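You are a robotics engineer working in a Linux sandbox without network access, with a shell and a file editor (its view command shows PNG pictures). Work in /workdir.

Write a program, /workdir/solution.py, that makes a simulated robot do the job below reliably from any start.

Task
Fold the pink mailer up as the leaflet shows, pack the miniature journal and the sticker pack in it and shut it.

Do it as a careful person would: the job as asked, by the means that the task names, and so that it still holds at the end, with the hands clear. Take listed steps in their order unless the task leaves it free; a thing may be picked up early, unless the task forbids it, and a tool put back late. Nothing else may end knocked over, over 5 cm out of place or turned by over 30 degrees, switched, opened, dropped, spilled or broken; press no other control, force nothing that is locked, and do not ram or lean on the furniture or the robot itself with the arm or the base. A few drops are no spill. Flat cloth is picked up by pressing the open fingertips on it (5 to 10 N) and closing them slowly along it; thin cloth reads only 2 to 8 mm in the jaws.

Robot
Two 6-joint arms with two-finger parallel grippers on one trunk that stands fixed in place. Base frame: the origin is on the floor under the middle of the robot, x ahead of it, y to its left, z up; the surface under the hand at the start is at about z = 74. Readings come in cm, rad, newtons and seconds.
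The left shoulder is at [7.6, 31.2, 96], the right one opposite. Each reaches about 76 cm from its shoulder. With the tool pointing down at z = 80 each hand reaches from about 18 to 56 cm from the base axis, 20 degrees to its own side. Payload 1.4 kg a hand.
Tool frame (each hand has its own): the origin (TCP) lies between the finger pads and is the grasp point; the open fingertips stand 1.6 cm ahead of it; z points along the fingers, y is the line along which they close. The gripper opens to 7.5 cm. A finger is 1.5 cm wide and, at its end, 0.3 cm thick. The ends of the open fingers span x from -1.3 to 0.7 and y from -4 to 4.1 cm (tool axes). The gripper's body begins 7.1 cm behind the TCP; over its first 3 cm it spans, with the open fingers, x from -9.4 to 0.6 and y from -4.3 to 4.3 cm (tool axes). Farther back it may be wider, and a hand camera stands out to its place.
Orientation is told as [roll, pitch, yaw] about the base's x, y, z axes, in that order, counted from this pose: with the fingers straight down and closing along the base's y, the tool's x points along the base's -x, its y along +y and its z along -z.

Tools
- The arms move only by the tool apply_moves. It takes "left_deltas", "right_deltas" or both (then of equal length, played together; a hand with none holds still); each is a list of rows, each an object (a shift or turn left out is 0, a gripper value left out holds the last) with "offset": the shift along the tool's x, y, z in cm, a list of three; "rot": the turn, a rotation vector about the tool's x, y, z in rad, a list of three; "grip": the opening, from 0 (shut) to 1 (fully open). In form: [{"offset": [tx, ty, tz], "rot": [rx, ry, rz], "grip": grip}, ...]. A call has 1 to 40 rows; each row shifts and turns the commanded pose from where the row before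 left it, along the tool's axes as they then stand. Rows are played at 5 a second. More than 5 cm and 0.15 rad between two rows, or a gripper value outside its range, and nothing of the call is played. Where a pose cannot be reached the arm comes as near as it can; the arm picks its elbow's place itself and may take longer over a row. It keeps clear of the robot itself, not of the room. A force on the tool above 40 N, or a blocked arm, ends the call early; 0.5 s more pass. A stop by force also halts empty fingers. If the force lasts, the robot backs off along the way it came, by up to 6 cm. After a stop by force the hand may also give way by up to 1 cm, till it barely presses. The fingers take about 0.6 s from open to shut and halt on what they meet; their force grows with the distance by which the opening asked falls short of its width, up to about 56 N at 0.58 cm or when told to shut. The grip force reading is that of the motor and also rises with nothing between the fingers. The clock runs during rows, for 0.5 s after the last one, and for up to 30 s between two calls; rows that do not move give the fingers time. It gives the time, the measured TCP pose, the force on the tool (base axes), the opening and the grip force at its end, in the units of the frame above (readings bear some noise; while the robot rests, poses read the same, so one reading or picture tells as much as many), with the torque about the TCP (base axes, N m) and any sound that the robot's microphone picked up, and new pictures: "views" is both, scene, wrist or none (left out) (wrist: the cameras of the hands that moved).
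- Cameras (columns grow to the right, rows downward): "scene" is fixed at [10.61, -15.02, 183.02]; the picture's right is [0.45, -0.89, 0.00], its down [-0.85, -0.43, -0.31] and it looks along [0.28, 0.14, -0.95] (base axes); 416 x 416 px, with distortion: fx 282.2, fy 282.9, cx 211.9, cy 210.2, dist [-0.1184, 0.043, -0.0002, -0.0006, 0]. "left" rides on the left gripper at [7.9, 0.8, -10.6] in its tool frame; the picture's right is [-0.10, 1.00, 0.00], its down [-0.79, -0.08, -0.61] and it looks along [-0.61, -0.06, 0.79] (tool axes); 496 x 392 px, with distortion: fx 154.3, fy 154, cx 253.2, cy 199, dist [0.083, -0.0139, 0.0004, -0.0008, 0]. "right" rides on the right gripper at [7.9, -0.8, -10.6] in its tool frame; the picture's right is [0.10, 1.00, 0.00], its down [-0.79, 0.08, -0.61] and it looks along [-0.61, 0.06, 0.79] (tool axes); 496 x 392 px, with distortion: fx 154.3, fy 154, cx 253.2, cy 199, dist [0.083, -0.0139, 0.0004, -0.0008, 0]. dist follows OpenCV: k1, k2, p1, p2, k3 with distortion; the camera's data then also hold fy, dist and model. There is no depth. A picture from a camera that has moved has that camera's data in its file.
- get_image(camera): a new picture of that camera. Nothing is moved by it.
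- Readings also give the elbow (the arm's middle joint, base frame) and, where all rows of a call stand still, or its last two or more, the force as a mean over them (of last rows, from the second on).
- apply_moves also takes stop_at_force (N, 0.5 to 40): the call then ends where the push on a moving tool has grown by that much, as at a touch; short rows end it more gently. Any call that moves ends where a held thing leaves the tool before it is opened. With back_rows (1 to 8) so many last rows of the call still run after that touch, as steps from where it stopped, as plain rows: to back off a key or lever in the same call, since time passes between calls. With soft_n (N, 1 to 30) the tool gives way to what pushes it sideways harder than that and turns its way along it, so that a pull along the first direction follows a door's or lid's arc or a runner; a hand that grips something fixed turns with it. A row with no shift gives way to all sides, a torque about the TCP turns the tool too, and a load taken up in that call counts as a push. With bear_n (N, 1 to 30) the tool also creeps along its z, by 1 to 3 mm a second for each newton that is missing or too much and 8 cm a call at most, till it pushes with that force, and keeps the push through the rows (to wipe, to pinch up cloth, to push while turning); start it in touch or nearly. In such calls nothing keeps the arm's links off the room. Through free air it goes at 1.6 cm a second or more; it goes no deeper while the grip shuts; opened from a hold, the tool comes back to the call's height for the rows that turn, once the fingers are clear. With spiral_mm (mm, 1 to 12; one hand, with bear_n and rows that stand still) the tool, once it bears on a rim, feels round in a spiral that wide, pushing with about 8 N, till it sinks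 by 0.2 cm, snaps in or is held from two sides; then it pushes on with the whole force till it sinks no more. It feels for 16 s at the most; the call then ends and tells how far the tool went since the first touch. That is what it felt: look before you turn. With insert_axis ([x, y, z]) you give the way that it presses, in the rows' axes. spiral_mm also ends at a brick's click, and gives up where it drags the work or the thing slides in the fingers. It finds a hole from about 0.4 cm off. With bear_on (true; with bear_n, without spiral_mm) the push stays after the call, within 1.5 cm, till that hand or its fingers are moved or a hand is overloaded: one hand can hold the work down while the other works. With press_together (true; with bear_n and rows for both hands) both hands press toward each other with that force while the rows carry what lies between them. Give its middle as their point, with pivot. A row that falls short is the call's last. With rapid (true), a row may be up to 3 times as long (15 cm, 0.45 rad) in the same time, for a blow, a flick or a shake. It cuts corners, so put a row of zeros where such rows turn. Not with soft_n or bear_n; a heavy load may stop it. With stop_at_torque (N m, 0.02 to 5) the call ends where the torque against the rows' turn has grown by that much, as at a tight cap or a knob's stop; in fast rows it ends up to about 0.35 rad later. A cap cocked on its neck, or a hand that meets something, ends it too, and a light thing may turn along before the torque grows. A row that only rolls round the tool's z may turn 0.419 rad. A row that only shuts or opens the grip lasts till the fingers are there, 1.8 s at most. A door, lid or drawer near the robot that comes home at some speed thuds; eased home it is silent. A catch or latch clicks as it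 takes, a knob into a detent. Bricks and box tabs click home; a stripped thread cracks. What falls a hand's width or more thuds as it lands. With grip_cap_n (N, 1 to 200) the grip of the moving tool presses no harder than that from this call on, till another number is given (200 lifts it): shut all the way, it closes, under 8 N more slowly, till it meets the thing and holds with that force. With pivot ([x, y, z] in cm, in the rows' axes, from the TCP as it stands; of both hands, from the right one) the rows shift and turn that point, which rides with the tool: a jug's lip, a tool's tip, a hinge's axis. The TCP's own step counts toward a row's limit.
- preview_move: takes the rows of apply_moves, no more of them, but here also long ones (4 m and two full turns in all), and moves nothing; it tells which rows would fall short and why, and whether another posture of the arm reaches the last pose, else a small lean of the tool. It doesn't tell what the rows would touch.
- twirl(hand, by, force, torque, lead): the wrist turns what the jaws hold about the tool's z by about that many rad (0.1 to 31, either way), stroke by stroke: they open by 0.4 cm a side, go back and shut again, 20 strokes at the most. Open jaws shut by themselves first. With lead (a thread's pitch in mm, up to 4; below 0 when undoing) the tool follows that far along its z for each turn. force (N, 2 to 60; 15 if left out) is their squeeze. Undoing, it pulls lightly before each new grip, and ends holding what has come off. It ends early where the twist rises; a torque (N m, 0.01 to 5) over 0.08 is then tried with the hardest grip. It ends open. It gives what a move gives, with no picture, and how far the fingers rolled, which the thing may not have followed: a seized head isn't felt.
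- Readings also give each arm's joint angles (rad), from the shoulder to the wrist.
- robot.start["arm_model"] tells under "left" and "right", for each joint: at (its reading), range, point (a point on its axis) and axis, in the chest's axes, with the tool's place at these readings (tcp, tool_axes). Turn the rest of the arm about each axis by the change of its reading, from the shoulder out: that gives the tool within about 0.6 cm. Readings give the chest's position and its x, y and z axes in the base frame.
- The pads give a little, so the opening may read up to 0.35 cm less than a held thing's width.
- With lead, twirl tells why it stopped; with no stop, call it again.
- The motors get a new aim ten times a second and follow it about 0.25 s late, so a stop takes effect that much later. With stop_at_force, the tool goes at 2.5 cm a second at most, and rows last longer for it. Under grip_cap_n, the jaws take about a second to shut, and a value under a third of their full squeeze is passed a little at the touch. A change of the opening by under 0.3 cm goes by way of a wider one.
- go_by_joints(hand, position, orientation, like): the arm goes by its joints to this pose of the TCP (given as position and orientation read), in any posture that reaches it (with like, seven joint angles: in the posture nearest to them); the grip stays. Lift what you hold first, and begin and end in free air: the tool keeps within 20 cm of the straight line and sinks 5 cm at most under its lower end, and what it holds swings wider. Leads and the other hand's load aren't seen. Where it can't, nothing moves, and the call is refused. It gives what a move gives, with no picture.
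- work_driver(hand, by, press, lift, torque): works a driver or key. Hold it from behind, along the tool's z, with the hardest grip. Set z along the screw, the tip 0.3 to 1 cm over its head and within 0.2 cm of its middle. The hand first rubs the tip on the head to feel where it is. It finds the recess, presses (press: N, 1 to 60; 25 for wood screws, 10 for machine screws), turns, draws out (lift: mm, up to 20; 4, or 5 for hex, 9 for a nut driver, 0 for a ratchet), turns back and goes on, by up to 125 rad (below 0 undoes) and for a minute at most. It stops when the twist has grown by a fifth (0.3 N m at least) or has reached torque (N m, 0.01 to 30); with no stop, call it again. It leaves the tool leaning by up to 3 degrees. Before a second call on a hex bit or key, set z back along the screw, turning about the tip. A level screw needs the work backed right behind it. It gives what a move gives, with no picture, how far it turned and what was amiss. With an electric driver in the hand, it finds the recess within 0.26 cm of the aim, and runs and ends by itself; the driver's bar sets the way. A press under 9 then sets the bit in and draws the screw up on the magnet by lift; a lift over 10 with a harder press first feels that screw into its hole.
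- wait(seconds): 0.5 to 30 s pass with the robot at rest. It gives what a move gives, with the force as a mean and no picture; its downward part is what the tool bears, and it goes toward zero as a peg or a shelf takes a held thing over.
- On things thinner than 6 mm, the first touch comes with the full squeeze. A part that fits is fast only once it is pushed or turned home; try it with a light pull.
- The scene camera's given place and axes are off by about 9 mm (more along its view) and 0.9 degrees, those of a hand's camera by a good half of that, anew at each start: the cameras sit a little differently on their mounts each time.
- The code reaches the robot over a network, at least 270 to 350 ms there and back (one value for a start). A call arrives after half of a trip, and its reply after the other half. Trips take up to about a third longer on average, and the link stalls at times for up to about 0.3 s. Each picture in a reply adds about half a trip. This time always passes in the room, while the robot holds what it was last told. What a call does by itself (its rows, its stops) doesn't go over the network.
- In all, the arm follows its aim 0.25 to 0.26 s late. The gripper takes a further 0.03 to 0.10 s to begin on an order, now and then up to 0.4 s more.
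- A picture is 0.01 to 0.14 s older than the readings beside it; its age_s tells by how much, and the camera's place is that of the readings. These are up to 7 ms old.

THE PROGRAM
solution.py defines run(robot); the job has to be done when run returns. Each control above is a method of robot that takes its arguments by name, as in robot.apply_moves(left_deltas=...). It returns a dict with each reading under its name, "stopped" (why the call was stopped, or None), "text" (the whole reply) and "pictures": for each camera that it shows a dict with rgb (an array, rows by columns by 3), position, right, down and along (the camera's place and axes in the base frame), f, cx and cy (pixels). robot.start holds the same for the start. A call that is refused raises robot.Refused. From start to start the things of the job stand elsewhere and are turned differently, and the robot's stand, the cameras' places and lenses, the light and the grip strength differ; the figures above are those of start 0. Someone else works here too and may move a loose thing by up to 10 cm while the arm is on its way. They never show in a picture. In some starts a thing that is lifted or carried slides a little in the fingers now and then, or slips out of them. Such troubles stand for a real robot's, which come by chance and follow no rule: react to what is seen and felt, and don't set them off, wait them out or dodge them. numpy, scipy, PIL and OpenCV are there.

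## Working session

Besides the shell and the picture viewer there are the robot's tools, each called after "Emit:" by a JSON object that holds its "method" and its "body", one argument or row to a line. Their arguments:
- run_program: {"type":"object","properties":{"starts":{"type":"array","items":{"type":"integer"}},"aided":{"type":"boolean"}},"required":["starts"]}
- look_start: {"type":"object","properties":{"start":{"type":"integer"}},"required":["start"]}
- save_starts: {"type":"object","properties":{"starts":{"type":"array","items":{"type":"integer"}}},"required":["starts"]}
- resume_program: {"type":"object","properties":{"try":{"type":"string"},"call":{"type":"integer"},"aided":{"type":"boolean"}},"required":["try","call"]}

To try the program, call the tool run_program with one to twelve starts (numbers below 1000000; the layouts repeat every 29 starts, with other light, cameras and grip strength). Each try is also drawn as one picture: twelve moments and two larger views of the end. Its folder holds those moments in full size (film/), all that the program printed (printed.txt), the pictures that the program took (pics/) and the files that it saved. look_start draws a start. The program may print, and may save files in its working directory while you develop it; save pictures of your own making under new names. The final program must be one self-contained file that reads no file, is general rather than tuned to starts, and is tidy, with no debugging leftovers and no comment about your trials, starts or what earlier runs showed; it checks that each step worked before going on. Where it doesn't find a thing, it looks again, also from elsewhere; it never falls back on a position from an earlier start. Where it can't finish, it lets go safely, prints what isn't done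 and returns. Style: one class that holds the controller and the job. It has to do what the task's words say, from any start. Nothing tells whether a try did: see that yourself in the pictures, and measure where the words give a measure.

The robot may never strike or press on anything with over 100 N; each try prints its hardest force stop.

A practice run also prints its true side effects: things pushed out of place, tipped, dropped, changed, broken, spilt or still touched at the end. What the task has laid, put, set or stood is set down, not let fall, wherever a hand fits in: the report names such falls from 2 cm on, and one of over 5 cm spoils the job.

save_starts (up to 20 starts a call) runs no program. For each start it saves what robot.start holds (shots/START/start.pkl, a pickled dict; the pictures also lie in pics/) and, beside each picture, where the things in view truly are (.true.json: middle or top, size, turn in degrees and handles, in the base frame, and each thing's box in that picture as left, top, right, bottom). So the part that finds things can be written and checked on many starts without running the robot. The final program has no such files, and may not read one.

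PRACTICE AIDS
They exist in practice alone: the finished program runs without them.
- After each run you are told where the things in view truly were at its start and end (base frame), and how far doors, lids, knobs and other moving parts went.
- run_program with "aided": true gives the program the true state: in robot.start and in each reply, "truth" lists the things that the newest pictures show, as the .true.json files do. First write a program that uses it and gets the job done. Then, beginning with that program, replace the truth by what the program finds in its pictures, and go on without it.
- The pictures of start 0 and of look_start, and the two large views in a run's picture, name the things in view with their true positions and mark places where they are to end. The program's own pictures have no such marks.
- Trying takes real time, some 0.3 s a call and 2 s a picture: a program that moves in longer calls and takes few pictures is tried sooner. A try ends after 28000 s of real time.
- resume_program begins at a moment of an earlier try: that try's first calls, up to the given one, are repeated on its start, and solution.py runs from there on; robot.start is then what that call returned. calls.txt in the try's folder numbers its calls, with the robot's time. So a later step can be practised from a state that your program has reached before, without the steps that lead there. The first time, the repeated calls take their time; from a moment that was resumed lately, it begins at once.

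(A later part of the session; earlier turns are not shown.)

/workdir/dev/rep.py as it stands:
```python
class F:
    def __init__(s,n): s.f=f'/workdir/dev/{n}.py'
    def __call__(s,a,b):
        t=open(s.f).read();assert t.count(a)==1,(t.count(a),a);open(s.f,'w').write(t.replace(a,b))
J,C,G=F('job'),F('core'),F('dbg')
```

```bash
cd /workdir; sed -n 431,900p dev/job.py
```

```text
        self.swing({"left": self.stop("left", [25, 0, 7], (15, 0, 0), 6), "right": self.stop("right", [3, 0, 9], (35, 0, 0))})
        self.press("right", [2, 0], (35, 0, 0), [-3, 0, -16])
        scoops, lifted = [(0, 6), (0.5, 8), (-0.5, 4), (0, 11)] * 2, self.failures and self.side_is_lifted()
        while scoops and not lifted:
            self.scoop_side("left", *scoops.pop(0))
            lifted = self.side_is_lifted()
        if lifted:
            self.move("left", *[self.at_side(*at) for at in ((23.8, 0.55, 3), (20.1, 0.55, 3), (19.6, 2, 3), (19.4, 3, 1.5), (19.4, 3, 0))])
            self.grip("left", 0)
        if not lifted or self.width("left") < 0.08:
            raise Trouble("the blank's edge could not be lifted off the table")

    def crank_front(self):
        """Starts the front crease: one hand holds the front wall down while the other swings the rest of the blank up."""
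        self.rise("right", 3)
        self.press("right", [3, -7.5], (25, 15, 75), -17 * Z)
        self.move("left", *[self.turned(self.at_side(19.4, 3, 0, min(a / 8, 3)), -5.9, a) for a in (10, 20, 30, 40, 50, 58)])
        self.dwell()
        self.move("left", *[self.turned(self.at_side(19.4, 3, 0), -5.9, a) for a in (50, 40, 32, 25)])
        self.move("left", *[self.turned(self.at_side(*at), -5.9, 25) for at in ((19.4, 3, 3), (20, 1.2, 3), (25.5, 1.2, 3))])

    def start_back(self):
        """Starts the back crease: one hand takes the raised lid by its wing, and the other presses the floor down."""
        def at(angle, x=11.2, z=1.2, opening=0.0, force=0.0, crease=5.9):
            tilt = 63, 0, 0, np.interp(angle, [25, 80], [16, -12])
            return self.turned(self.stop("left", [x, 18.3, z], tilt, opening, force * Z), crease, angle)

        self.move("left", self.reaching("left", [24, 11, 7], (58, 19, 0), 5), step=2.5)
        self.move("left", *[at(19, *place, crease=-5.9) for place in ((16.5, 0.5, 5), (12, 0, 5), (11.2, 1.2, 1))], step=1.5)
        self.grip("left", 0, grip_cap_n=15)
        if self.width("left") < 0.08:
            raise Trouble("the lid's wing was missed")
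        self.rise("right", 5)
        self.move("right", self.stop("right", [-2, -1.5, 3.5], (30, 15, 0)), step=2.5)
        self.move_both({"right": self.pressing("right", [-2, -1.5], (30, 15, 0), -18 * Z), "left": [at(20, force=1)] * 5}, step=0.6)
        for angle in (35, 50, 65, 82):
            self.move("left", at(angle, force=2))
        self.move("left", at(70), at(55), at(40), step=1.5)
        self.release("left", 3)
        self.move("left", at(40, 11.6, 0.5, 4), at(40, 17, 1.5, 4), step=1.5)
        self.rise("right", 9)

    def start_walls(self):
        """Gives the front and back creases a first set, so that a fingertip gets under these walls."""
        if self.failures:
            self.inspect(1, *HANDS)
        if self.astray():
            self.square_up()
        self.pinch_side()
        for name, degrees, spread in (("front", 20, 15), ("back", 40, 20), ("lid", 0, 3), ("left wing", 10, 12),
                                      ("left outer", 3, 5), ("left top", 15, 2), ("left inner", 3, 10)):
            self.expect(name, degrees, spread)
        self.crank_front()
        self.start_back()
        self.check("back", 20)

    def fold_front(self):
        if self.failures:
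            self.inspect(1, *HANDS)
        start = max(self.fold("front") - 4, 10)
        self.expect("front", 70, 25)
        outside = self.before_front(start, 0, 1)
        self.swing({"left": self.stop("left", [14, -6, 12], (20, 10, 60)), "right": self.stop("right", [5, 0.5, 10], (31, 3, 0))})
        self.press("right", [1.5, 1.2], (31, 3, 0), -24 * Z, above=3)
        self.move("left", outside._replace(place=outside.place + 5 * Z), step=2.5)
        self.move("left", outside, self.before_front(start, 0, 0.2), self.before_front(start, 0))
        self.move("right", self.stop("right", [1.5, 1.2, CARD], (31, 3, 0), 0, [0, -4, -24], True))
        for part in np.array_split(np.linspace(start, 138, 16), 4):
            self.move("left", *[self.before_front(a, min((a - start) / 20, 1)) for a in part], step=0.5)
        self.dwell(8)
        self.move("left", *[self.before_front(a, 0) for a in (130, 115, 100, 80, 70)], self.before_front(70, 0, 1))
        self.rise("left", 12)
        self.rise("right", 9)
        self.check("front", 76)

    def fold_back(self):
        if self.failures:
            self.inspect(1, *HANDS)
        start = np.clip(self.fold("back") - 12, 12, 60)
        self.expect("back", 75, 18)
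        self.expect("left wing", 15, 12)
        self.swing({"left": self.stop("left", [19, 0, 12], (45, 0, 0)), "right": self.stop("right", [16, -2, 9], (50, 0, 0))})
        self.press("right", [13.5, -3], (50, 0, 0), -25 * Z, above=5)
        self.move("left", self.behind_lid(start, x=19), self.behind_lid(start), step=2)
        for part in np.array_split(np.linspace(start, 147, 12), 4):
            self.move("left", *[self.behind_lid(a, np.interp(a, [start + 12, start + 55, 140], [0, 0.2, 0.28])) for a in part], step=1.5)
        self.dwell(10)
        self.move("left", *[self.behind_lid(a) for a in np.linspace(135, 66, 5)], self.behind_lid(66, x=18), step=2)
        self.rise("right", 9)
        self.check("back", 76)

    def reaching(self, hand, *stop, **options):
        return self.stretched(hand, self.stop(hand, *stop, **options))

    def behind_lid(self, angle, moment=0.0, x=6):
        radius, inward = np.interp(angle, [110, 165], [13, 10]), np.interp(angle, [15, 30, 115, 160], [62, 68, 60, 40])
        R = turn(X * np.radians(angle))
        return self.reaching("left", [x, 5.9, 0] + R @ [0, radius, -0.7], (inward, 0, 0), 0, R @ Z * 100 * moment / radius)

    def before_front(self, angle, share=1.0, back=0.0):
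        out, across = np.array([0, -cos(angle), sin(angle)]), np.array([0, sin(angle), cos(angle)])
        hook = np.interp(angle, [10, 70], [1, 0]) * (1.2 * out + [0, 0.2, -0.8] + 0.3 * across)
        place = [2.8, -5.9 - back, 0.1] + 4.7 * out - 0.3 * across + hook
        force = np.interp(angle, [10, 28, 90, 135], [0, 4, 4.8, 6]) * across - np.interp(angle, [30, 70], [4, 0]) * out
        return self.stop("left", place, (np.interp(angle, [10, 90], [12, 25]), np.interp(angle, [10, 100], [14, 30]), 90), 0, share * force)

    def dwell(self, seconds=6):
        self.now = self.robot.wait(seconds=seconds)

    def beside_ear(self, hand, end, angle, share=1.0, gap=0.0, up=0.0):
        """end: -1 for the front ear, 1 for the back ear."""
        out, across = np.array([cos(angle), -end * sin(angle), 0]), np.array([-sin(angle), -end * cos(angle), 0])
        if end < 0:
            y, z, *tilt = blend(angle, {0: (-5.9, 2.6, 32, 25, -60), 100: (-5.9, 2.6, 32, 28, -60), 140: (-5.9, 2.6, 30, 20, -65)})
        else:
            y, z, *tilt = blend(angle, {0: (6.4, 2.8, 56, -3, 5), 40: (6.3, 2.8, 55, 5, 0), 60: (6.3, 3, 55, 20, -20),
                                        80: (6.3, 3.2, 55, 35, -40), 100: (6.4, 3.3, 56, 42, -45), 130: (6.7, 3.3, 53, 50, -58)})
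            tilt.append(np.interp(angle, [0, 40], [16, 0]))
        stop = self.stop(hand, [9.48, y, z + up] + 4.1 * out - gap * across, tilt, 0, 1.3 * share * across)
        return self.touching(stop, hand, across)

    def fold_ear(self, hand, end):
        self.swing({hand: self.stop(hand, [17.5, 0, 7], (40, 5, 0))})
        self.move(hand, self.stop(hand, [17.5, end * 8.5, 4 if end > 0 else 7], (40, 5, 0, 8 + 8 * end)),
                  self.beside_ear(hand, end, 0, 0, 1.7, 0 if end > 0 else 4.5), self.beside_ear(hand, end, 0, 0, 1.7), step=2)
        for part in np.array_split(np.linspace(0, 147 + 4 * end, 12), 2):
            self.move(hand, *[self.beside_ear(hand, end, a, min(a / 30, 1)) for a in part])
        self.dwell()
        self.move(hand, *[self.beside_ear(hand, end, a, 0) for a in (140, 120, 105, 90, 75, 60)], self.stop(hand, [17.5, 0, 5], (45, 15, -15)), step=1.5)
        self.expect(f"{hand} {'front' if end < 0 else 'back'} ear", 85, 15)

    def touching(self, stop, hand, push):
        """A stop drawn back so that the fingertips' rim, not their middle, meets the card."""
        push = self.box_pose()[1] @ (push * [SIDE[hand], 1, 1])
        return stop._replace(place=stop.place - push * (CARD / 2 + np.abs(push @ stop.axes) @ [0.55, 0.17, 0]))

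    @staticmethod
    def on_side(outer, top, inner, along, off=0.0):
        """The x and z of a spot of the inner wall, with the side's three panels pointing at these angles."""
        angles, lengths = np.array([outer, top, inner, inner - 90]), np.array([5.9, 0.68, along, off])
        return np.array([9.82 + lengths @ cos(angles), 0.1 + lengths @ sin(angles)])

    def hold_front(self, hand, x=5):
        def at(y, z, opening, force=0):
            return self.stop(hand, [x, y, z], (25, 0, 90), opening, -force * Z)

        top = -5.9 - 5.9 * cos(self.fold("front"))
        self.swing({hand: at(top, 11, 5)})
        self.move(hand, at(top, 2.6, 5), step=1.4)
        self.move(hand, at(top, 2.6, 3), at((top - 5.9) / 2, 2.6, 1.4), at(-5.9, 2.6, 0), step=0.2)
        self.grip(hand, 0)
        if self.width(hand) < 0.08:
            raise Trouble("the front wall was missed")
        x = self.place_of(hand)[0]
        self.state[PLACING] = self.bench
        self.expect("front", 90, 2)
        self.move(hand, at(-5.9, 2.6, 0), step=0.5)
        self.move(hand, at(-5.9, 2.6, 0, 5), at(-5.9, 2.6, 0, 16))

    def astray(self):
        return np.any(np.abs(self.bench - self.state[PLACING]) > [2.2, 3, 0.12])

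    def centre_tray(self):
        """Brings the open tray back to its place if it has been pushed away."""
        if self.failures:
            self.inspect(1, *HANDS, view=FRONT_VIEW)
        if self.astray() and self.lean() < 12:
            self.hold_front("left")
            self.let_go("left")
            self.inspect(1, *HANDS)

    def let_go(self, hand, opening=5, height=9):
        place, R = self.aimed(hand)
        self.move(hand, Stop(place, R), Stop(place, R, opening), Stop(place, R))
        self.move(hand, Stop(place + R[:, 2] * (self.state[BOX][2] + height - place[2]) / R[2, 2], R), step=2.5)

    def stand_back(self, hand):
        def at(y):
            return self.reaching(hand, [18, y, 13], (58, 0, 0))

        self.move(hand, at(-1), at(12), self.behind_lid(58), step=2.5)
        self.move(hand, self.behind_lid(75), self.behind_lid(91))
        self.move(hand, self.behind_lid(70), at(11), at(0), step=2.5)

    def rolling(self, hand, angles, along, outer_tip=None, force=0.8):
        tip = self.on_side(*angles, along, 0.2)
        stop = self.astride(hand, tip + [0.0057, -0.0082] if outer_tip is None else outer_tip, tip)
        push = force * np.array([-max(sin(angles[2]), 0), 0, cos(angles[2])])
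        return stop._replace(force=self.stop(hand, 0 * Z, (0, 0, 0), 0, push).force)

    def roll_side(self, hand):
        """Raises a side from below, then opens the jaws over it so that one finger turns the inner wall down."""
        def at(x, z):
            return self.stop(hand, [x, -1.5, z], (55, 0, 0, 20), ground=True)

        if hand == "right":
            self.move("left", self.hold_wall("left", 2), self.tipped(self.hold_wall("left", 2), "left", 8.5))
        self.move(hand, at(24, 6), at(23.5, 0.6), step=2.5)
        self.move(hand, at(20.6, 0.6), at(19.5, 1))
        if hand == "right":
            self.move("left", self.hold_wall("left", 2), self.hold_wall("left", 14))
        if hand == "left" or self.failures:
            self.move(hand, at(17.6, 0.9))
        for row in (LIFT_CREASED if hand == "left" or self.failures else LIFT_STRAIGHT) + ROLL[:2]:
            self.move(hand, self.rolling(hand, *row), step=0.6)
        self.move(hand, *[self.rolling(hand, *row) for row in ROLL[2:]], step=0.6)

    def on_wall(self, hand, opening, force=0, y=3.3, z=1.7, sweep=52, x=9.48):
        return self.stop(hand, [x, y, z], (-2, 0, 0, sweep), opening, -force * Z)

    def seat_tabs(self, hand):
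        """Squeezes the rolled wall, then presses its top with the gripper's rail till the tabs click into their slots."""
        self.sounds = []
        self.move(hand, self.on_wall(hand, 4, 0, -1.2, 2.8, 28, 8.3), self.on_wall(hand, 3.6, 0, 3.6, 2.1, x=8.5), step=0.6)
        self.move(hand, self.on_wall(hand, 2.2, 0, 3.6, 2, x=9), self.on_wall(hand, 1, 0, 3.5, 2.4), step=0.15)
        self.grip(hand, 0)
        if self.width(hand) < 0.6:
            raise Trouble(f"the {hand} wall did not roll over")
        for force in (14, 14, 17, 17, 20, 22):
            self.move(hand, self.on_wall(hand, 1.4, force / 2), self.on_wall(hand, 1.6, force))
            self.grip(hand, 0)
            self.grip(hand, 0, grip_cap_n=3)
            self.grip(hand, 1.6, grip_cap_n=200)
            if "click" in self.sounds:
                return self.move(hand, self.on_wall(hand, 1.6), self.on_wall(hand, 1.6, 0, 0, 2.5, 30), step=0.4)
        raise Trouble(f"the {hand} wall's tabs did not click home")

    def hold_wall(self, hand, force=10):
        return self.on_wall(hand, 0, force, 0, 2.5, 30)

    def clear_wing(self, hand):
        def at(x, y):
            return self.stop(hand, [x, y, 13], (20, 50, 0))

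        self.move(hand, at(15, 0), at(12.5, 2.5), step=2.5)
        self.move(hand, at(12.5, 9), at(12.5, 3))
        self.move(hand, at(18, 0), step=2.5)

    def hold_side(self, hand):
        """Takes the tray by a finished side wall, brings it to its place and holds it down there."""
        self.swing({hand: self.on_wall(hand, 5, 0, -1, 10, 30)})
        self.move(hand, self.on_wall(hand, 5, 0, 0, 2.5, 30), step=1.4)
        self.move(hand, self.on_wall(hand, 2.5, 0, 0, 2.5, 30), self.hold_wall(hand, 0))
        self.grip(hand, 0)
        if not 0.6 < self.width(hand) < 1.3:
            raise Trouble(f"the {hand} wall was missed")
        self.state[PLACING] = self.bench
        self.move(hand, self.hold_wall(hand, 0), step=0.5)
        self.move(hand, self.hold_wall(hand, 4), self.hold_wall(hand))

    def build_side(self, hand):
        """Folds a side's two ears in, rolls its wall over them and presses the tabs home."""
        other = OTHER[hand]
        self.bench[:2] = max(39, self.edge + 7), 0
        if self.failures:
            self.inspect(1, *HANDS)
        (self.hold_front if hand == "left" else self.hold_side)(other)
        self.inspect(1, hand)
        for end, name in ((-1, " front ear"), (1, " back ear")):
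            if self.fold(hand + name) < 45:
                self.fold_ear(hand, end)
        self.expect("back", 80, 8 if hand == "left" else 3)
        self.expect(hand + " wing", 10, 15)
        self.inspect(0.7, hand)
        if hand == "left" and not self.fold("left outer") > 20:
            self.stand_back(hand)
        elif self.fold("right wing") > 12:
            self.clear_wing(hand)
        for name in (" outer", " top", " inner"):
            self.expect(hand + name, 45, 20)
        self.roll_side(hand)
        self.seat_tabs(hand)
        for name, degrees in ((" front ear", 90), (" back ear", 90), (" outer", 90), (" top", 83), (" inner", 97)):
            self.expect(hand + name, degrees, 0.5)
        self.expect("front", 88, 2)
        self.expect("back", 85, 3)
        self.let_go(hand)
        self.let_go(other)
        self.check("back", 75)

    def on_lid(self, lean, along, bend=0, beyond=0):
        """The y and z of a spot along the lid, or beyond it on the tuck flap, with the lid leaning forwards."""
        back = self.fold("back")
        return (np.array([5.9 + 5.9 * cos(back), 0.15 + 5.9 * sin(back)]) + along * np.array([-sin(lean), cos(lean)])
                + beyond * np.array([-sin(lean + bend), cos(lean + bend)]))

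    def lean(self):
        return self.fold("back") + self.fold("lid") - 90

    def on_tuck(self, hand, lean, bend, opening=0.0, force=0, x=5.8, beyond=3.3):
        y, z = self.on_lid(lean, 11.45, bend, beyond)
        return self.stop(hand, [x, y, z], (45, max(lean + bend, 0), 90), opening, -force * Z)

    def hold_tuck(self, hand):
        pose = self.lean(), self.fold("tuck")
        self.swing({hand: self.stop(hand, [19, -1, 18], (25, 25, 60), 6)})
        self.move(hand, self.on_tuck(hand, *pose, 5, x=13, beyond=7), self.on_tuck(hand, *pose, 5), step=2)
        self.move(hand, self.on_tuck(hand, *pose, 2), self.on_tuck(hand, *pose))
        self.grip(hand, 0)
        if self.width(hand) < 0.08:
            raise Trouble("the tuck flap was missed")

    def fold_tuck(self):
        self.inspect(1, *HANDS)
        self.hold_front("left")
        self.inspect(1, "right", view=FRONT_VIEW)
        self.hold_tuck("right")
        self.expect("back", 84, 2)
        self.expect("lid", 0, 6)
        self.expect("tuck", 55, 20)
        self.move("right", *[self.on_tuck("right", *pose) for pose in ((-8, 30), (-14, 60), (-20, 85), (-24, 103))])
        self.dwell()
        self.move("right", self.on_tuck("right", -17, 80), self.on_tuck("right", -10, 58))
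        self.let_go("left")
        self.move("left", self.stop("left", [18, -7, 10], (30, 5, 60)), step=2.5)
        self.leave_tuck("right")
        self.expect("tuck", 55, 12)
        self.check("tuck", 42, FRONT_VIEW)

    def steady_lid(self, hand):
        """Holds the lid upright by the tuck flap, and so the tray down in its place."""
        self.hold_tuck(hand)
        for name, degrees, spread in (("back", 88, 2), ("lid", 2, 4), ("tuck", 58, 4)):
            self.expect(name, degrees, spread)
        self.move(hand, self.on_tuck(hand, 0, 58), self.on_tuck(hand, 0, 58, 0, 6), step=0.5)

    def inspect(self, slid, *hands, view=SIDE_VIEW):
        """Looks at the mailer with these hands' cameras, to learn its placing and its folds anew."""
        for doubt, (x, y, z, *tilt) in ((slid, view), (4, FRONT_VIEW), (6, SIDE_VIEW)):
            self.swing({hand: self.reaching(hand, [x, y, z], tilt) for hand in hands})
            self.may_have_slid(doubt)
            self.cov[FOLDS, FOLDS] += np.diag([np.radians(2) ** 2 * (name in ("front", "back", "lid") and self.spread(name) > 0) for name in NAMES[1:]])
            if max([self.glance(hand) for hand in hands]) > 0.6:
                return
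        raise Trouble("the mailer does not look as it should")

    def glance(self, hand):
        picture = self.snap(hand)
        return self.track(picture, guess=self.search(picture))

    def check(self, name, least, view=SIDE_VIEW):
        """Looks whether a panel stands at some angle at least."""
        self.inspect(1.5, *HANDS, view=view)
        if self.fold(name) - self.spread(name) < least:
            raise Trouble(f"the {name} panel seems to stand at only {self.fold(name):.0f} degrees")

    def leave_tuck(self, hand):
        self.move(hand, self.on_tuck(hand, 0, 58), self.on_tuck(hand, 0, 58, 4), self.on_tuck(hand, 0, 58, 4))
        self.move(hand, self.on_tuck(hand, 0, 58, 4, x=12, beyond=7), self.on_tuck(hand, 0, 58, 4, x=18, beyond=7.5), step=2)
        for name, degrees, spread in (("back", 85, 2), ("lid", 0, 5), ("tuck", 58, 3)):
            self.expect(name, degrees, spread)

    def beside_wing(self, hand, angle, share=1.0, gap=0.0, radius=4.0):
        out, across = np.array([cos(angle), -sin(angle), 0]), np.array([-sin(angle), -cos(angle), 0])
        tilt = blend(angle, {0: (62, 0, 0, 18), 40: (58, 15, -10, 0), 70: (52, 40, -35, 0), 100: (42, 58, -55, 0), 140: (30, 60, -55, 0)})
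        place = [8.7, *self.on_lid(self.lean() + 2 * cos(angle), 6.8)] + radius * out - gap * across
        return self.touching(self.stop(hand, place, tilt, 0, 2.3 * share * across), hand, across)

    def fold_wing(self, hand):
        self.centre_tray()
        self.steady_lid(OTHER[hand])
        self.inspect(1, hand)
        self.swing({hand: self.stop(hand, [20, 0, 14], (45, 5, 10))})
        self.move(hand, self.beside_wing(hand, 0, 0, 2.5, 8), self.beside_wing(hand, 0, 0, 2.5), step=2.5)
        self.expect(hand + " wing", 88, 30)
        for part in ((0, 15, 30, 45), (60, 75, 90), (105, 120, 135, 150, 163)):
            self.move(hand, *[self.beside_wing(hand, a, min(a / 30, 1)) for a in part])
        self.dwell()
        self.move(hand, *[self.beside_wing(hand, a, 0) for a in (150, 135, 120, 100, 80, 60)], self.stop(hand, [20, 0, 14], (45, 20, 0)), step=1.5)
        self.leave_tuck(OTHER[hand])
        self.check(hand + " wing", 80, FRONT_VIEW)

    def brace(self, hand, x=3.5, gap=0.0, force=0):
        stop = self.stop(hand, [x, 5.9 + 4 * cos(self.fold("back")) + gap, 4], (62, -8, 0), 0, -force * Y)
        return self.touching(stop, hand, -Y)

    def round_corner(self, hand, lean, bend, tilt, push=0.0, gap=0.0, off=0.0):
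        """One fingertip on the tuck flap, the other over the lid."""
        corner, jaws = self.on_lid(lean, 11.45), np.array([cos(tilt), sin(tilt)])
        normal, up = np.array([cos(lean + bend), sin(lean + bend)]), np.array([cos(lean), sin(lean)])
        tip = self.on_lid(lean, 11.45, bend, 3.5) + (0.2 + off) * normal
        opening = gap + max((corner - tip) @ jaws + 0.2, ((corner - tip) @ up + 0.2) / (jaws @ up))
        force = push * (-4 * normal + np.interp(bend, [80, 110], [0, 1.4]) * normal[::-1] * [-1, 1])
        return self.stop(hand, [-3, *(tip + jaws * opening / 2)], (25, tilt, 90), opening, [0, *force])

    def over_lid(self, hand, lean, tilt, force):
        y, z = self.on_lid(lean, 9.3, -90, 0.4)
        return self.stop(hand, [-3, y, z], (25, tilt, 90), 3.7, [0, -force * cos(lean), -force * sin(lean)], finger=1)

    def shut_lid(self):
        h = "right"
        self.centre_tray()
        self.move("left", self.stop("left", [21, 4, 9], (50, 0, 0)), self.brace("left", 17, 2.5), self.brace("left", gap=1.5), step=2)
        self.move("left", self.brace("left", gap=0.3), step=0.4)
        start = self.lean(), self.fold("tuck"), 20, 0
        above = self.round_corner(h, *start, 1.5, 0.8)
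        self.swing({h: self.stop(h, [17, 1, 22], (25, 25, 60), 5)})
        self.move(h, above._replace(place=above.place + 3 * Z), step=2)
        self.move(h, above, self.round_corner(h, *start, 1))
        for back, *pose in ((84, -4, 75, 20, 0.8, 0.5), (87, 5, 90, 20, 1, 0.3), (90, 22, 102, 25, 1), (90, 38, 112, 30, 1), (90, 52, 113, 36, 1), (90, 64, 110, 42, 1)):
            self.expect("back", back, 2)
            self.move_both({h: [self.round_corner(h, *pose)], "left": [self.brace("left", force=np.interp(pose[0], [0, 45], [0, 2.5]))]}, step=0.5)
        for pose in ((68, 25, 2), (73, 0, 2), (82, -3, 3), (90, -3, 7)):
            self.move(h, self.over_lid(h, *pose), step=0.5)
        self.move("left", self.brace("left"), self.brace("left", gap=1.5), self.brace("left", 17, 2.5), self.stop("left", [21, 4, 9], (50, 0, 0)), step=1.5)
        self.dwell()
        self.rise(h, 12)
        self.move(h, self.stop(h, [16, -3, 12], (15, 0, 80)), step=2.5)
        for name, degrees, spread in (("back", 88, 3), ("lid", 75, 25), ("tuck", 85, 8)):
            self.expect(name, degrees, spread)
        self.check("lid", 79, LID_VIEW)

    def tipped(self, stop, hand, degrees):
        """A stop turned outwards about the floor's edge on the hand's side."""
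        hinge = self.at([SIDE[hand] * 10, 0, 0], np.eye(3))
        R = turn(hinge.axes[:, 1] * np.radians(degrees) * SIDE[hand])
        return Stop(hinge.place + R @ (stop.place - hinge.place), R @ stop.axes, stop.opening, stop.force)

    def astride(self, hand, outer_tip, inner_tip, y=-1.5):
        (x, z), (dx, dz) = np.add(outer_tip, inner_tip) / 2, np.subtract(inner_tip, outer_tip)
        return self.stop(hand, [x, y, z], (np.degrees(np.arctan2(dz, -dx)), 0, 0, 28), np.hypot(dx, dz))
```

```bash
cd /workdir/dev; python3 - <<E
from rep import *
C("resumes), resumes - 1, **options)","resumes), resumes=resumes - 1, **options)")
E
cd ..; W=190 dev/R 089_start9 "CK cal" "END" | head -70
```

```text
[137] CK cal t 293.7
[138] pinch_side:431 L(-25.0 -0.1 6.9) w6.02/0.0 R(3.0 -0.0 9.0)
[139] press:394 R(2.0 -0.4 1.6) e(0.0 -0.4 -0.1)
[140] press:395 R(2.2 -0.5 0.1) e(0.2 -0.5 -0.3) f(-2 0 -15)
[141] scoop_side:406 L(-20.0 -0.4 2.1) e(-0.1 -0.4 -0.3) f(0 0 2) w6.02/0.1
[142] scoop_side:407 L(-20.1 -0.1 0.5) f(0 0 -2) w6.00/0.1
[143] scoop_side:408 L(-19.0 -0.2 0.6) f(6 0 -1) w6.05/2.9
[144] scoop_side:409 L(-13.5 0.4 5.6) e(3.5 0.4 -0.2) w6.02/0.1
[145] scoop_side:410 L(-21.1 -0.0 6.3) w6.02/0.0
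[146] side_is_lifted:413 L(-24.2 2.5 6.1) w2.99/0.1
[147] track glance:769 l 0.9 (42.1 2.0 0.2 -92.6) Lo=0~1 Lt=-1~5 Li=0~4
[148] scoop_side:406 L(-20.0 0.6 2.5) w5.98/0.1
[149] scoop_side:407 L(-20.0 0.3 0.6) f(0 0 -2) w5.98/0.0
[150] scoop_side:408 L(-19.0 0.3 0.7) f(6 0 -1) w6.04/2.8
[151] scoop_side:409 L(-13.4 0.8 5.7) e(3.6 0.3 -0.2) w5.98/0.0
[152] scoop_side:410 L(-21.1 0.6 6.2) w5.98/0.0
[153] side_is_lifted:413 L(-24.3 2.5 6.0) w3.04/0.2
[154] track glance:769 l 0.89 (42.1 2.1 0.2 -92.6) B=0~0 Lo=0~1 Lt=0~5 Li=0~4
[155] scoop_side:406 L(-19.8 -0.7 2.2) w6.05/0.1
[156] scoop_side:407 L(-19.9 -0.7 0.3) w6.04/0.1
[157] scoop_side:408 L(-18.9 -0.7 0.5) f(5 0 -1) w6.10/2.7
[158] scoop_side:409 L(-15.1 -0.7 5.8) e(1.9 -0.2 0.1) f(4 0 -3) w6.09/1.5 | Lt=49 Li=21
[159] scoop_side:410 L(-21.0 -0.6 6.2) w6.05/0.0 | Lt=21 Li=6
[160] side_is_lifted:413 L(-24.3 2.3 5.8) e(-0.1 -0.2 -0.4) w3.04/0.1
[161] track glance:769 l 0.84 (42.1 2.0 0.2 -92.6) Lo=-1~1 Lt=22~5 Li=7~4
[162] pinch_side:438 L(-19.8 2.5 5.5) e(-0.4 -0.0 2.5) f(6 2 -9) | Lt=40 Li=17
[163] pinch_side:439 L(-20.1 2.5 5.3) e(-0.7 -0.0 2.3) f(6 2 -9) | Lt=36
[163] TROUBLE the blank's edge could not be lifted off the table ['start_walls:479', 'pinch_side:441']
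[163]  TRUE M(42.7 2.8 0.1 -92.0 0.0) J(45.3 44.8 0.9 91.0 0.0) P(46.4 -40.8 0.8 -89.0 0.0) Lt=36 Li=16
[164] back_off:132 L(-20.2 2.5 5.3) e(-0.8 -0.0 2.3) f(7 2 -9)
[165] release:288 L(-20.3 2.4 5.2) e(-0.9 -0.0 2.2) f(7 2 -9)
[166] back_off:135 L(-25.8 2.5 7.5) | Lt=22 Li=7
[167] back_off:132 R(2.0 -0.4 0.5) e(0.0 -0.3 0.2)
[168] release:288 R(2.0 -0.4 0.5) e(-0.0 -0.4 0.2)
[169] back_off:135 R(6.6 -0.1 6.8)
[171] track glance:769 l 0.95 (42.1 2.0 0.2 -92.8) B=0~0 Lo=-1~1 Lt=22~4 Li=6~4
[172] track glance:769 r 0.97 (42.1 2.0 0.2 -92.8) B=0~0 Lo=-1~1 Lt=22~4 Li=6~4
[173] pinch_side:431 L(-25.0 -0.0 6.9) w6.04/0.0 R(2.7 0.3 9.2) e(-0.3 0.4 0.2)
[174] press:394 R(2.1 -0.4 1.6) e(0.1 -0.4 -0.1)
[175] press:395 R(2.2 -0.6 0.0) e(0.2 -0.6 -0.4) f(-3 0 -15)
[176] side_is_lifted:413 L(-24.1 2.4 5.8) e(0.0 -0.1 -0.4) f(-1 0 2) w2.98/0.0
[177] track glance:769 l 0.83 (42.1 2.0 0.2 -92.6) B=0~0 Lo=-2~1 Lt=25~5 Li=8~4
[178] pinch_side:438 L(-19.8 2.6 5.6) e(-0.4 0.1 2.6) f(5 1 -8) | Lt=40 Li=17
[179] pinch_side:439 L(-20.0 2.6 5.4) e(-0.6 0.1 2.4) f(6 1 -8)
[179] TROUBLE the blank's edge could not be lifted off the table ['start_walls:479', 'pinch_side:441']
[179]  TRUE M(42.7 2.9 0.1 -92.0 0.0) J(45.3 44.8 0.9 91.0 0.0) P(46.4 -40.8 0.8 -89.0 0.0) Lt=38 Li=17
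[180] back_off:132 L(-20.0 2.6 5.4) e(-0.6 0.1 2.4) f(6 1 -8)
[181] release:288 L(-20.2 2.6 5.4) e(-0.8 0.1 2.4) f(7 1 -9)
[182] back_off:135 L(-25.9 2.4 7.5) | Lt=23 Li=7
[183] back_off:132 R(2.1 -0.4 0.6) e(0.1 -0.4 0.2)
[184] release:288 R(2.1 -0.4 0.6) e(0.1 -0.4 0.2)
[185] back_off:135 R(6.8 -0.3 6.8) e(0.2 -0.3 -0.2)
[187] track glance:769 l 0.94 (42.2 2.1 0.2 -92.9) B=0~0 Lo=-1~1 Lt=23~4 Li=8~4
[188] track glance:769 r 0.97 (42.2 2.1 0.2 -92.8) B=0~0 Lo=-1~1 Lt=23~4 Li=8~4
[189] pinch_side:431 L(-24.9 -0.0 6.9) w6.02/0.2 R(3.1 0.1 9.0)
[190] press:394 R(2.2 -0.3 1.5)
[191] press:395 R(2.3 -0.4 0.1) e(0.3 -0.4 -0.3) f(-3 0 -16)
[192] side_is_lifted:413 L(-24.2 2.3 5.9) e(-0.1 -0.2 -0.4) w3.01/0.0
[193] track glance:769 l 0.83 (42.1 2.1 0.2 -92.6) B=0~0 Lo=-1~1 Lt=25~5 Li=7~4
[194] pinch_side:438 L(-19.0 2.1 3.4) e(0.4 -0.4 0.4) | Lo=4 Lt=34 Li=11
[195] pinch_side:439 L(-19.2 2.1 3.0) e(0.2 -0.3 -0.0) | Lt=31
[195] TROUBLE the blank's edge could not be lifted off the table ['start_walls:479', 'pinch_side:441']
[195]  TRUE M(42.8 2.9 0.1 -92.0 0.0) J(45.3 44.8 0.9 91.0 0.0) P(46.4 -40.8 0.8 -89.0 0.0) Lo=4 Lt=31 Li=10
[196] back_off:132 L(-19.2 2.3 3.0)
[197] release:288 L(-19.1 2.3 3.1)
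[198] back_off:135 L(-25.8 2.6 7.6) | Lo=0 Lt=24 Li=8
[199] back_off:132 R(2.1 -0.3 0.6)
[200] release:288 R(2.1 -0.3 0.6) e(0.2 -0.3 0.2)
[201] back_off:135 R(6.7 -0.2 6.8)
[203] track glance:769 l 0.94 (42.2 2.2 0.2 -92.9) B=0~0 Lo=0~1 Lt=24~4 Li=7~4
```

```bash
cd /workdir; W=170 dev/R 089_start6 "CK asideJ" "CK asideP" | head -70
```

```text
[59] CK asideJ t 112.2
[60] seek_item:213 R(32.7 -14.0 14.0)
[61] item seek_item:214 61 s ('(55.2 -27.8 19.0)', 0.15) (56.2 -26.7 17.0)
[62] pick:263 R(38.0 -4.4 6.3) w7.50/0.0 | P(56.9 -21.6 0.8 19.0 0.0)
[63] item pick:264 63 s ('(55.5 -24.9 50.0)', 2.25) (56.9 -21.6 19.0)
[64] seek_item:213 R(33.1 -14.2 14.1)
[65] item seek_item:214 65 s ('(55.0 -22.4 174.5)', 0.58) (56.9 -21.6 19.0)
[66] seek_item:213 R(34.5 -15.2 14.1)
[67] item seek_item:214 67 s ('(55.7 -22.4 16.9)', 0.33) (56.9 -21.6 19.0)
[68] pick:263 R(33.3 -1.6 6.2) w7.50/0.0
[69] item pick:264 69 s ('(56.1 -22.4 18.4)', 0.24) (56.9 -21.6 19.0)
[70] pick:272 R(33.3 -1.2 3.3) w7.50/0.1
[71] pick:274 R(33.5 -1.4 0.6) e(0.0 -0.2 1.1) f(1 1 -3) w7.49/0.1
[72] pick:276 R(33.5 -1.5 0.7) w7.50/0.1
[73] pick:277 R(33.5 -1.5 0.9) f(0 1 -2) w4.86/23.8 | P(56.6 -21.7 0.8 20.0 0.0)
[74] carry:304 R(33.5 -1.5 2.0) w4.86/23.8 | P(56.6 -21.7 1.8 20.0 0.0)
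[75] carry:305 R(45.4 -22.3 1.9) w4.86/23.9 | P(43.1 -41.2 1.7 -61.0 2.0)
[76] put_aside:296 R(45.4 -22.4 1.1) e(-0.1 -0.2 1.1) f(1 0 -2) w4.86/23.9 | P(43.1 -41.3 0.9 -61.0 2.0)
[77] release:288 R(45.5 -22.4 0.7) e(0.0 -0.2 0.7) w7.47/0.0 | P(43.0 -41.3 0.8 -61.0 0.0)
[77] TROUBLE the right hand cannot reach [ 41.8 -42.1  82. ] ['put_aside:299', 'rise:399']
[77]  TRUE M(43.9 9.0 0.1 -65.0 0.0) J(42.7 44.3 0.9 90.0 0.0) P(43.0 -41.3 0.8 -61.0 0.0)
[78] back_off:132 L(-33.0 13.2 8.6) e(0.2 0.5 0.7) f(-1 0 -3) w7.45/0.1
[79] release:288 L(-33.0 13.2 8.6) e(0.2 0.5 0.6) f(-1 0 -3) w7.45/0.1
[80] back_off:135 L(-33.1 12.9 16.0) w7.45/0.1
[81] back_off:132 R(45.5 -22.4 0.7) e(0.0 -0.2 0.7) f(0 0 -2) w7.47/0.0
[82] release:288 R(45.5 -22.3 0.8) e(0.1 -0.1 0.7) f(0 0 -2) w7.47/0.0
[83] seek_item:213 R(44.9 -22.9 13.9) w4.81/49.0 | P(42.3 -41.3 14.0 -89.0 29.0)
[84] item seek_item:214 84 s ('(45.2 -39.5 176.4)', 1.26) (42.4 -41.3 91.0)
[85] seek_item:213 R(50.3 -22.0 14.0) w4.81/49.3 | P(45.5 -45.7 14.1 -89.0 29.0)
[86] item seek_item:214 86 s ('(48.2 -43.9 176.3)', 1.2) (45.5 -45.7 91.0)
[87] seek_item:213 R(39.9 -17.3 13.9) w4.81/49.5 | P(45.2 -34.3 14.0 -90.0 29.0)
[88] item seek_item:214 88 s ('(48.2 -32.6 176.4)', 1.25) (45.2 -34.3 90.0)
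[89] seek_item:213 R(43.9 -19.1 14.0) w4.81/49.2 | P(45.3 -38.7 14.2 -89.0 29.0)
[90] item seek_item:214 90 s ('(48.4 -36.8 176.0)', 1.32) (45.3 -38.7 91.0)
[91] seek_item:213 R(18.7 -8.0 14.1) w4.81/49.5 | P(44.7 -11.2 14.2 -89.0 28.0)
[92] item seek_item:214 92 s ('(48.2 -9.6 175.5)', 1.15) (44.7 -11.2 91.0)
[93] seek_item:213 R(22.8 -9.9 14.0) w4.81/49.3 | P(44.7 -15.7 14.1 -89.0 29.0)
[94] item seek_item:214 94 s ('(48.2 -14.1 176.4)', 1.12) (44.7 -15.7 91.0)
[95] seek_item:213 R(33.7 -30.8 14.0) w4.81/49.0 | P(30.3 -34.4 14.0 -89.0 29.0)
[96] item seek_item:214 96 s ('(33.5 -32.4 176.5)', 1.33) (30.3 -34.4 91.0)
[97] seek_item:213 R(39.1 -29.7 13.9) w4.81/49.8 | P(33.7 -38.8 14.0 -89.0 29.0)
[98] item seek_item:214 98 s ('(36.7 -36.8 176.4)', 1.26) (33.7 -38.8 91.0)
[99] seek_item:213 R(30.9 -13.2 14.0) w4.81/49.1 | P(45.1 -24.4 14.2 -88.0 47.0)
[100] item seek_item:214 100 s ('(76.1 -20.1 83.9)', 1.24) (45.1 -24.4 92.0)
[101] seek_item:213 R(32.7 -14.1 14.0) w4.81/49.4 | P(45.0 -26.5 14.1 -87.0 58.0)
[102] item seek_item:214 102 s ('(59.2 -23.8 4.1)', 2.24) (45.0 -26.5 93.0)
[103] seek_item:213 R(4.7 -5.1 13.9) w4.81/49.7 | P(41.4 2.6 14.0 -90.0 28.0)
[104] item seek_item:214 104 s ('(45.2 4.3 177.3)', 0.86) (41.4 2.6 90.0)
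[105] seek_item:213 R(10.3 -4.8 14.0) e(0.0 -0.6 -0.0) w4.81/49.3 | P(43.9 -2.4 14.0 -89.0 27.0)
[106] item seek_item:214 106 s ('(47.6 -0.8 176.7)', 0.95) (43.9 -2.4 91.0)
[106] TROUBLE the sticker pack is not to be seen lying flat ['put_aside:293', 'pick:258', 'seek_item:223']
[106]  TRUE M(43.9 9.0 0.1 -65.0 0.0) J(42.7 44.3 0.9 90.0 0.0) P(43.9 -2.4 14.1 -89.0 27.0)
[107] back_off:132 L(-33.1 13.2 16.6) e(0.2 0.4 0.7) f(-1 0 -3) w7.45/0.1
[108] release:288 L(-33.1 13.0 16.5) e(0.2 0.2 0.5) f(0 0 -3) w7.45/0.1
[109] back_off:132 R(10.2 -4.8 14.0) e(-0.0 -0.6 0.0) w4.81/49.4
[110] release:288 R(10.4 -4.8 14.0) e(0.1 -0.5 0.0) w6.80/0.0 | P(44.9 -2.3 1.1 -99.0 0.0)
[111] seek_item:213 R(45.0 -22.9 14.1)
[112] item seek_item:214 112 s ('(44.1 -3.3 79.1)', 0.27) (44.9 -2.3 81.0)
[113] pick:263 R(10.9 -4.1 6.0) e(0.0 0.4 0.0) w7.49/0.1
[114] item pick:264 114 s ('(44.2 -3.0 80.0)', 0.3) (44.9 -2.3 81.0)
[115] pick:272 R(10.8 -4.4 2.9) w7.49/0.0
[116] pick:274 R(10.8 -4.1 0.6) e(0.1 0.1 1.4) f(-1 1 -4) w7.47/0.0
[117] pick:276 R(10.9 -4.0 0.9) w7.49/0.0
[118] pick:277 R(10.8 -3.9 1.3) e(0.1 0.3 0.6) f(-1 0 -2) w4.86/22.4
[119] carry:304 R(10.9 -4.3 1.5) w4.85/22.1 | P(44.6 -2.6 1.4 -99.0 1.0)
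[120] carry:305 R(45.4 -22.3 1.7) w4.85/22.2 | P(43.0 -41.4 1.7 -90.0 1.0)
[121] put_aside:296 R(45.7 -22.0 0.7) e(0.2 -0.1 0.9) f(0 0 -4) w4.86/22.1 | P(43.2 -41.5 0.8 -90.0 1.0)
[122] release:288 R(45.7 -22.0 0.2) e(0.3 0.0 0.4) f(0 0 -2) w7.45/0.0
[123] CK asideP t 240.2
```

```bash
cd /workdir; cat dev/ed.py dev/rep.py dev/plan.py; cat /tmp/d1.py; for r in runs/08[79]_start*; do echo $r $(grep -c "scoop_side:40[0-9] .*" $r/log.txt) $(grep -E "scoop_side" $r/log.txt | grep -oE "Lt=[0-9]+ Li=[0-9]+|Lt=[0-9]+" | tr '\n' ' '); done
```

```text
"""ed.py file < text : replaces (or adds) whole methods; '#- name' removes one; '#> name' puts following new methods after that one."""
import sys,re
f='/workdir/dev/'+sys.argv[1]+'.py';src=open(f).read();new=sys.stdin.read()
def span(name):
    m=re.search(rf'^(    @staticmethod\n)?    def {name}\(.*?\n(?=\n    (?:def |@|# -|[A-Z]+ =)|\n*\Z)',src,re.S|re.M);return m and m.span()
after=None
for m in re.finditer(r'^#- (\w+)\n|^#> (\w+)\n|^(?:    @staticmethod\n)?    def (\w+)\(.*?\n(?=\n*(?:    def |    @|#[->])(?<=\n    def )|\n*(?:    @|#[->])|\n*\Z)',new,re.S|re.M):
    if m[1]: a,b=span(m[1]);src=src[:a]+src[b+1:];continue
    if m[2]: after=m[2];continue
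    s=span(m[3])
    if s: src=src[:s[0]]+m[0]+src[s[1]:]
    else:
        b=span(after)[1] if after else len(src);src=src[:b]+'\n'+m[0]+src[b:];print('added',m[3])
    after=m[3]
open(f,'w').write(src)
class F:
    def __init__(s,n): s.f=f'/workdir/dev/{n}.py'
    def __call__(s,a,b):
        t=open(s.f).read();assert t.count(a)==1,(t.count(a),a);open(s.f,'w').write(t.replace(a,b))
J,C,G=F('job'),F('core'),F('dbg')
"""Offline choice of hand tilts along a path, by clearance."""
from off import *
import itertools
def cloud_of(s,cfgs,base):
    P,O=[],[]
    for c in cfgs:
        s.state[FOLDS]=0;s.set(**{**base,**c});t,R=s.panel_poses();k=np.r_[np.arange(0,len(s.pts)-len(s.edge_points),11),np.arange(len(s.pts)-len(s.edge_points),len(s.pts))]
        P.append(np.einsum('nij,nj->ni',R[s.own[k]],s.pts[k])+t[s.own[k]]);O.append(s.own[k])
    P,O=np.concatenate(P),np.concatenate(O);_,k=np.unique(P.round(1),axis=0,return_index=True);return P[k],O[k]
def clear(s,h,st,P,O,target,other=True):
    q=s.solve(h,st,s.seed)
    if q is None or not(0<q[2]<3.1) or abs(q[5])>2.1 or abs(q[4]-1.57)>1.6: q=s.solve(h,st,[.5*SIDE[h],.6,1.6,.6,1.57,0])
    if q is None: return -9,'ik'
    lim=s.chain[h]['range'];m=np.minimum(q-lim[:,0],lim[:,1]-q);m[2]=min(m[2],q[2]-.25);m[4]=min(m[4],1.5-abs(q[4]-1.57))
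    if m.min()<0: return -9,f'joint{m.argmin()}'
    s.seed=q;w=st.opening;out={f'joint{m.argmin()}':(m.min()-.06)*10}
    d=s.dist(h,q,w,P);D=A(list(d.values()));e=D.min(0);L=(P-st.place)@st.axes;L[:,1]=np.abs(L[:,1])-w/2;rho=np.linalg.norm(L,axis=1)
    tg=np.isin(O,[NAMES.index(n) for n in target]);e=np.where(tg,np.where(rho>1.8,(e+.3)*np.maximum(1,5/np.maximum(rho,.1)),9),e);k=e.argmin();out[NAMES[O[k]]+':'+list(d)[D[:,k].argmin()]]=e[k]
    C,r,n=s.cloud(h,q,w);n=A(n);z=C[:,2]-r-74;far=np.linalg.norm(C-st.place,axis=1)>6;out['table']=z[far].min()
    out['plate']=np.maximum(C[:,0]-r-15,C[:,2]-r-96)[n!='fore'].min()
    out['room']=(s.room_at(C)-r+.15*(C[:,2]-74)).min()
    if other: o=OTHER[h];out['other']=min((v-r).min() for v in s.dist(o,s.aim[o],s.opening[o],C).values())-2.5
    c=s.caps(h,q);out['self']=min(seg(A(c['cam'][:2]),*c[k][:2]).min()-c[k][2]-2.2 for k in('fore','link'))
    k=min(out,key=out.get);return out[k],k
def plan(s,h,way,base,inward=range(-10,81,10),forward=range(-20,61,10),spin=range(-80,121,20),lam=.001,cap=2.5,other=True):
    "way: (label, tilt->stop, configs, target panels)"
    G=A(list(itertools.product(inward,forward,spin)),float);Q=Rotation.from_matrix([s.stop(h,[0,0,0],g).axes for g in G]).as_quat()
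    T=lam*np.degrees(2*np.arccos(np.clip(np.abs(Q@Q.T),0,1)))**2;acc=None;back=[];res=[];s.seed=A([.5*SIDE[h],.6,1.6,.6,1.57,0])
    for label,f,cfgs,target in way:
        P,O=cloud_of(s,cfgs,base);k=np.linalg.norm(P-f(G[0]).place,axis=1)<24;r=[clear(s,h,f(g),P[k],O[k],target,other) for g in G];res.append(r)
        c=np.maximum(cap-A([a for a,_ in r]),0)**3
        if acc is None: acc=c
        else: M=acc[:,None]+T;back.append(M.argmin(0));acc=M.min(0)+c
    k=[acc.argmin()]
    for b in back[::-1]: k.append(b[k[-1]])
    for (label,*_),i,r in zip(way,k[::-1],res): print(label,G[i].astype(int),f'{r[i][0]:.1f}',r[i][1],f'(best {max(a for a,_ in r):.1f})')
def verify(s,h,way,base,other=True,below=2.5):
    s.seed=A([.5*SIDE[h],.6,1.6,.6,1.57,0]);o=[]
    for label,st,cfgs,target in way:
        c,k=clear(s,h,st,*cloud_of(s,cfgs,base),target,other)
        if c<below: o.append(f'{label}: {c:.1f} {k}')
    print(' | '.join(o))
SEEN={}
class Dry(Off):
    "Runs job methods offline; reports the least clearance of each move."
    def __init__(s,*a,**k):
        Off.__init__(s,*a,**k);s.cfg=[{}];s.base={};s.ignore=[];s.below=1.5;s.now=dict(s.now);s.touch=['floor']
    def scene(s,ignore=(),cfg=({},),**base): s.base.update(base);s.cfg=cfg;s.ignore=list(ignore)
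    def play(s,tracks,**k):
        import traceback
        P,O=cloud_of(s,s.cfg,s.base);keep=~np.isin(O,[NAMES.index(n) for n in s.ignore]);P,O=P[keep],O[keep]
        for h,tr in tracks.items():
            worst={}
            for i,(q,w,f) in enumerate(tr):
                s.aim[h],s.opening[h],s.force[h]=q,w,f;s.seed=q
                if i%2==0 or i==len(tr)-1:
                    st=Stop(*s.forward(h,q)[:2],w);c,n=clear(s,h,st,P,O,s.touch)
                    if c<worst.get(n,(s.below,))[0]: worst[n]=(c,s.in_box(st)[0].round(1))
            fn=[f.name for f in traceback.extract_stack()][1];worst={n:v for n,v in worst.items() if v[0]<SEEN.get((fn,h,n),9)-.35};SEEN.update({(fn,h,n):v[0] for n,v in worst.items()})
            if worst: print('/'.join(f'{f.name}:{f.lineno}' for f in traceback.extract_stack()[:-2] if f.name not in('move','grip','swing'))[-45:],h[0],' | '.join(f'{n} {c:.1f} @{p}' for n,(c,p) in worst.items()))
    def width(s,h): return max(s.opening[h],.2)
    def nop(s,*a,**k): pass
    st=tr=est=track=snap=see=ck=dwell=settle=learn_servo=say=nop
    search=nop
def dry(run,ck='cal'):
    d=pickle.load(open(f'/workdir/runs/{run}/ck_{ck}.pkl','rb'));s=Dry(*d['bench'][:2]);s.room,s.bench,s.items,s.edge=d['room'],d['bench'],d['items'],d['edge'];s.now['left_finger_force']=1;s.below=1.0
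    print('==',run,s.bench);s.swing({h:s.stop(h,[19,0,12],(10,0,75)) for h in HANDS});return s
Dry.track=lambda s,*a,**k:1
Dry.check=lambda s,*a:s.inspect(1,*HANDS)
Dry.find_item=lambda s,p,n:(s.items[n],.2)
Dry.item_cells=lambda s,p,n:np.tile(s.state[BOX][:2],(200,1))
TRAY=dict(F=90,Lfe=90,Lbe=90,Rfe=90,Rbe=90,Lo=90,Lt=87,Li=93,Ro=90,Rt=87,Ri=93)
import sys;sys.path.insert(0,'/workdir/dev')
from plan import *
import plan
Dry.track=lambda s,*a,**k:1
Dry.check=lambda s,*a:s.inspect(1,*HANDS)
Dry.find_item=lambda s,p,n:(s.items[n],.2)
Dry.item_cells=lambda s,p,n:np.tile(s.state[BOX][:2],(200,1))
TRAY=dict(F=90,Lfe=90,Lbe=90,Rfe=90,Rbe=90,Lo=90,Lt=87,Li=93,Ro=90,Rt=87,Ri=93)
for run in('080_start7','080_start22','080_start5'):
    plan.SEEN.clear()
    s=dry(run,'survey');s.failures=0
    for h,n in zip(HANDS,ITEMS): s.items[n]=A([s.bench[0]+3,max(-s.bench[1]*SIDE[h],0)*-SIDE[h]-42*SIDE[h],AHEAD])
    s.bench[0]=max(39,s.edge+7);s.state[PLACING]=s.bench
    s.scene(**TRAY,B=88,Lw=14)
    for h,n in zip(HANDS,ITEMS):
        s.width=lambda h:ITEMS[n][0]-.1
        try: s.pack(h,n)
        except Trouble as e: print('T',e)
    del s.width
    for f,a,ig,k in ((s.fold_tuck,(),('front','tuck'),{}),(s.fold_wing,('left',),('tuck','left wing'),dict(tuck=58)),(s.fold_wing,('right',),('tuck','right wing'),dict(Lw=95)),(s.shut_lid,(),('tuck','lid','back','left wing','right wing'),dict(Rw=95))):
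        s.scene(ig,**k)
        try: f(*a)
        except Trouble as e: print('T',f.__name__,e)
runs/087_start1 1 Lt=42 Li=23 Lt=16 Li=5
runs/087_start11 1 Lt=34 Li=33 Lt=11 Li=11
runs/087_start22 2 Lt=51 Li=19 Lt=22 Li=5
runs/087_start3 26 Lt=49 Li=20 Lt=21 Li=6 Lt=22 Lt=27 Lt=46 Li=12 Lt=22 Li=3 Lt=67 Lt=76 Lt=82 Li=10 Lt=44 Li=4 Lt=48 Lt=44 Lt=42
runs/087_start5 1 Lt=44 Li=25 Lt=17 Li=7
runs/089_start0 4 Lt=40 Li=24 Lt=15 Li=6
runs/089_start3 4 Lt=45 Li=22 Lt=18 Li=6
runs/089_start4 8 Lt=3 Lt=52 Li=20 Lt=23 Li=6
runs/089_start5 4 Lt=43 Li=25 Lt=16 Li=7
runs/089_start6 8 Lt=2 Lt=52 Li=19 Lt=23 Li=5
runs/089_start9 12 Lt=49 Li=21 Lt=21 Li=6
```

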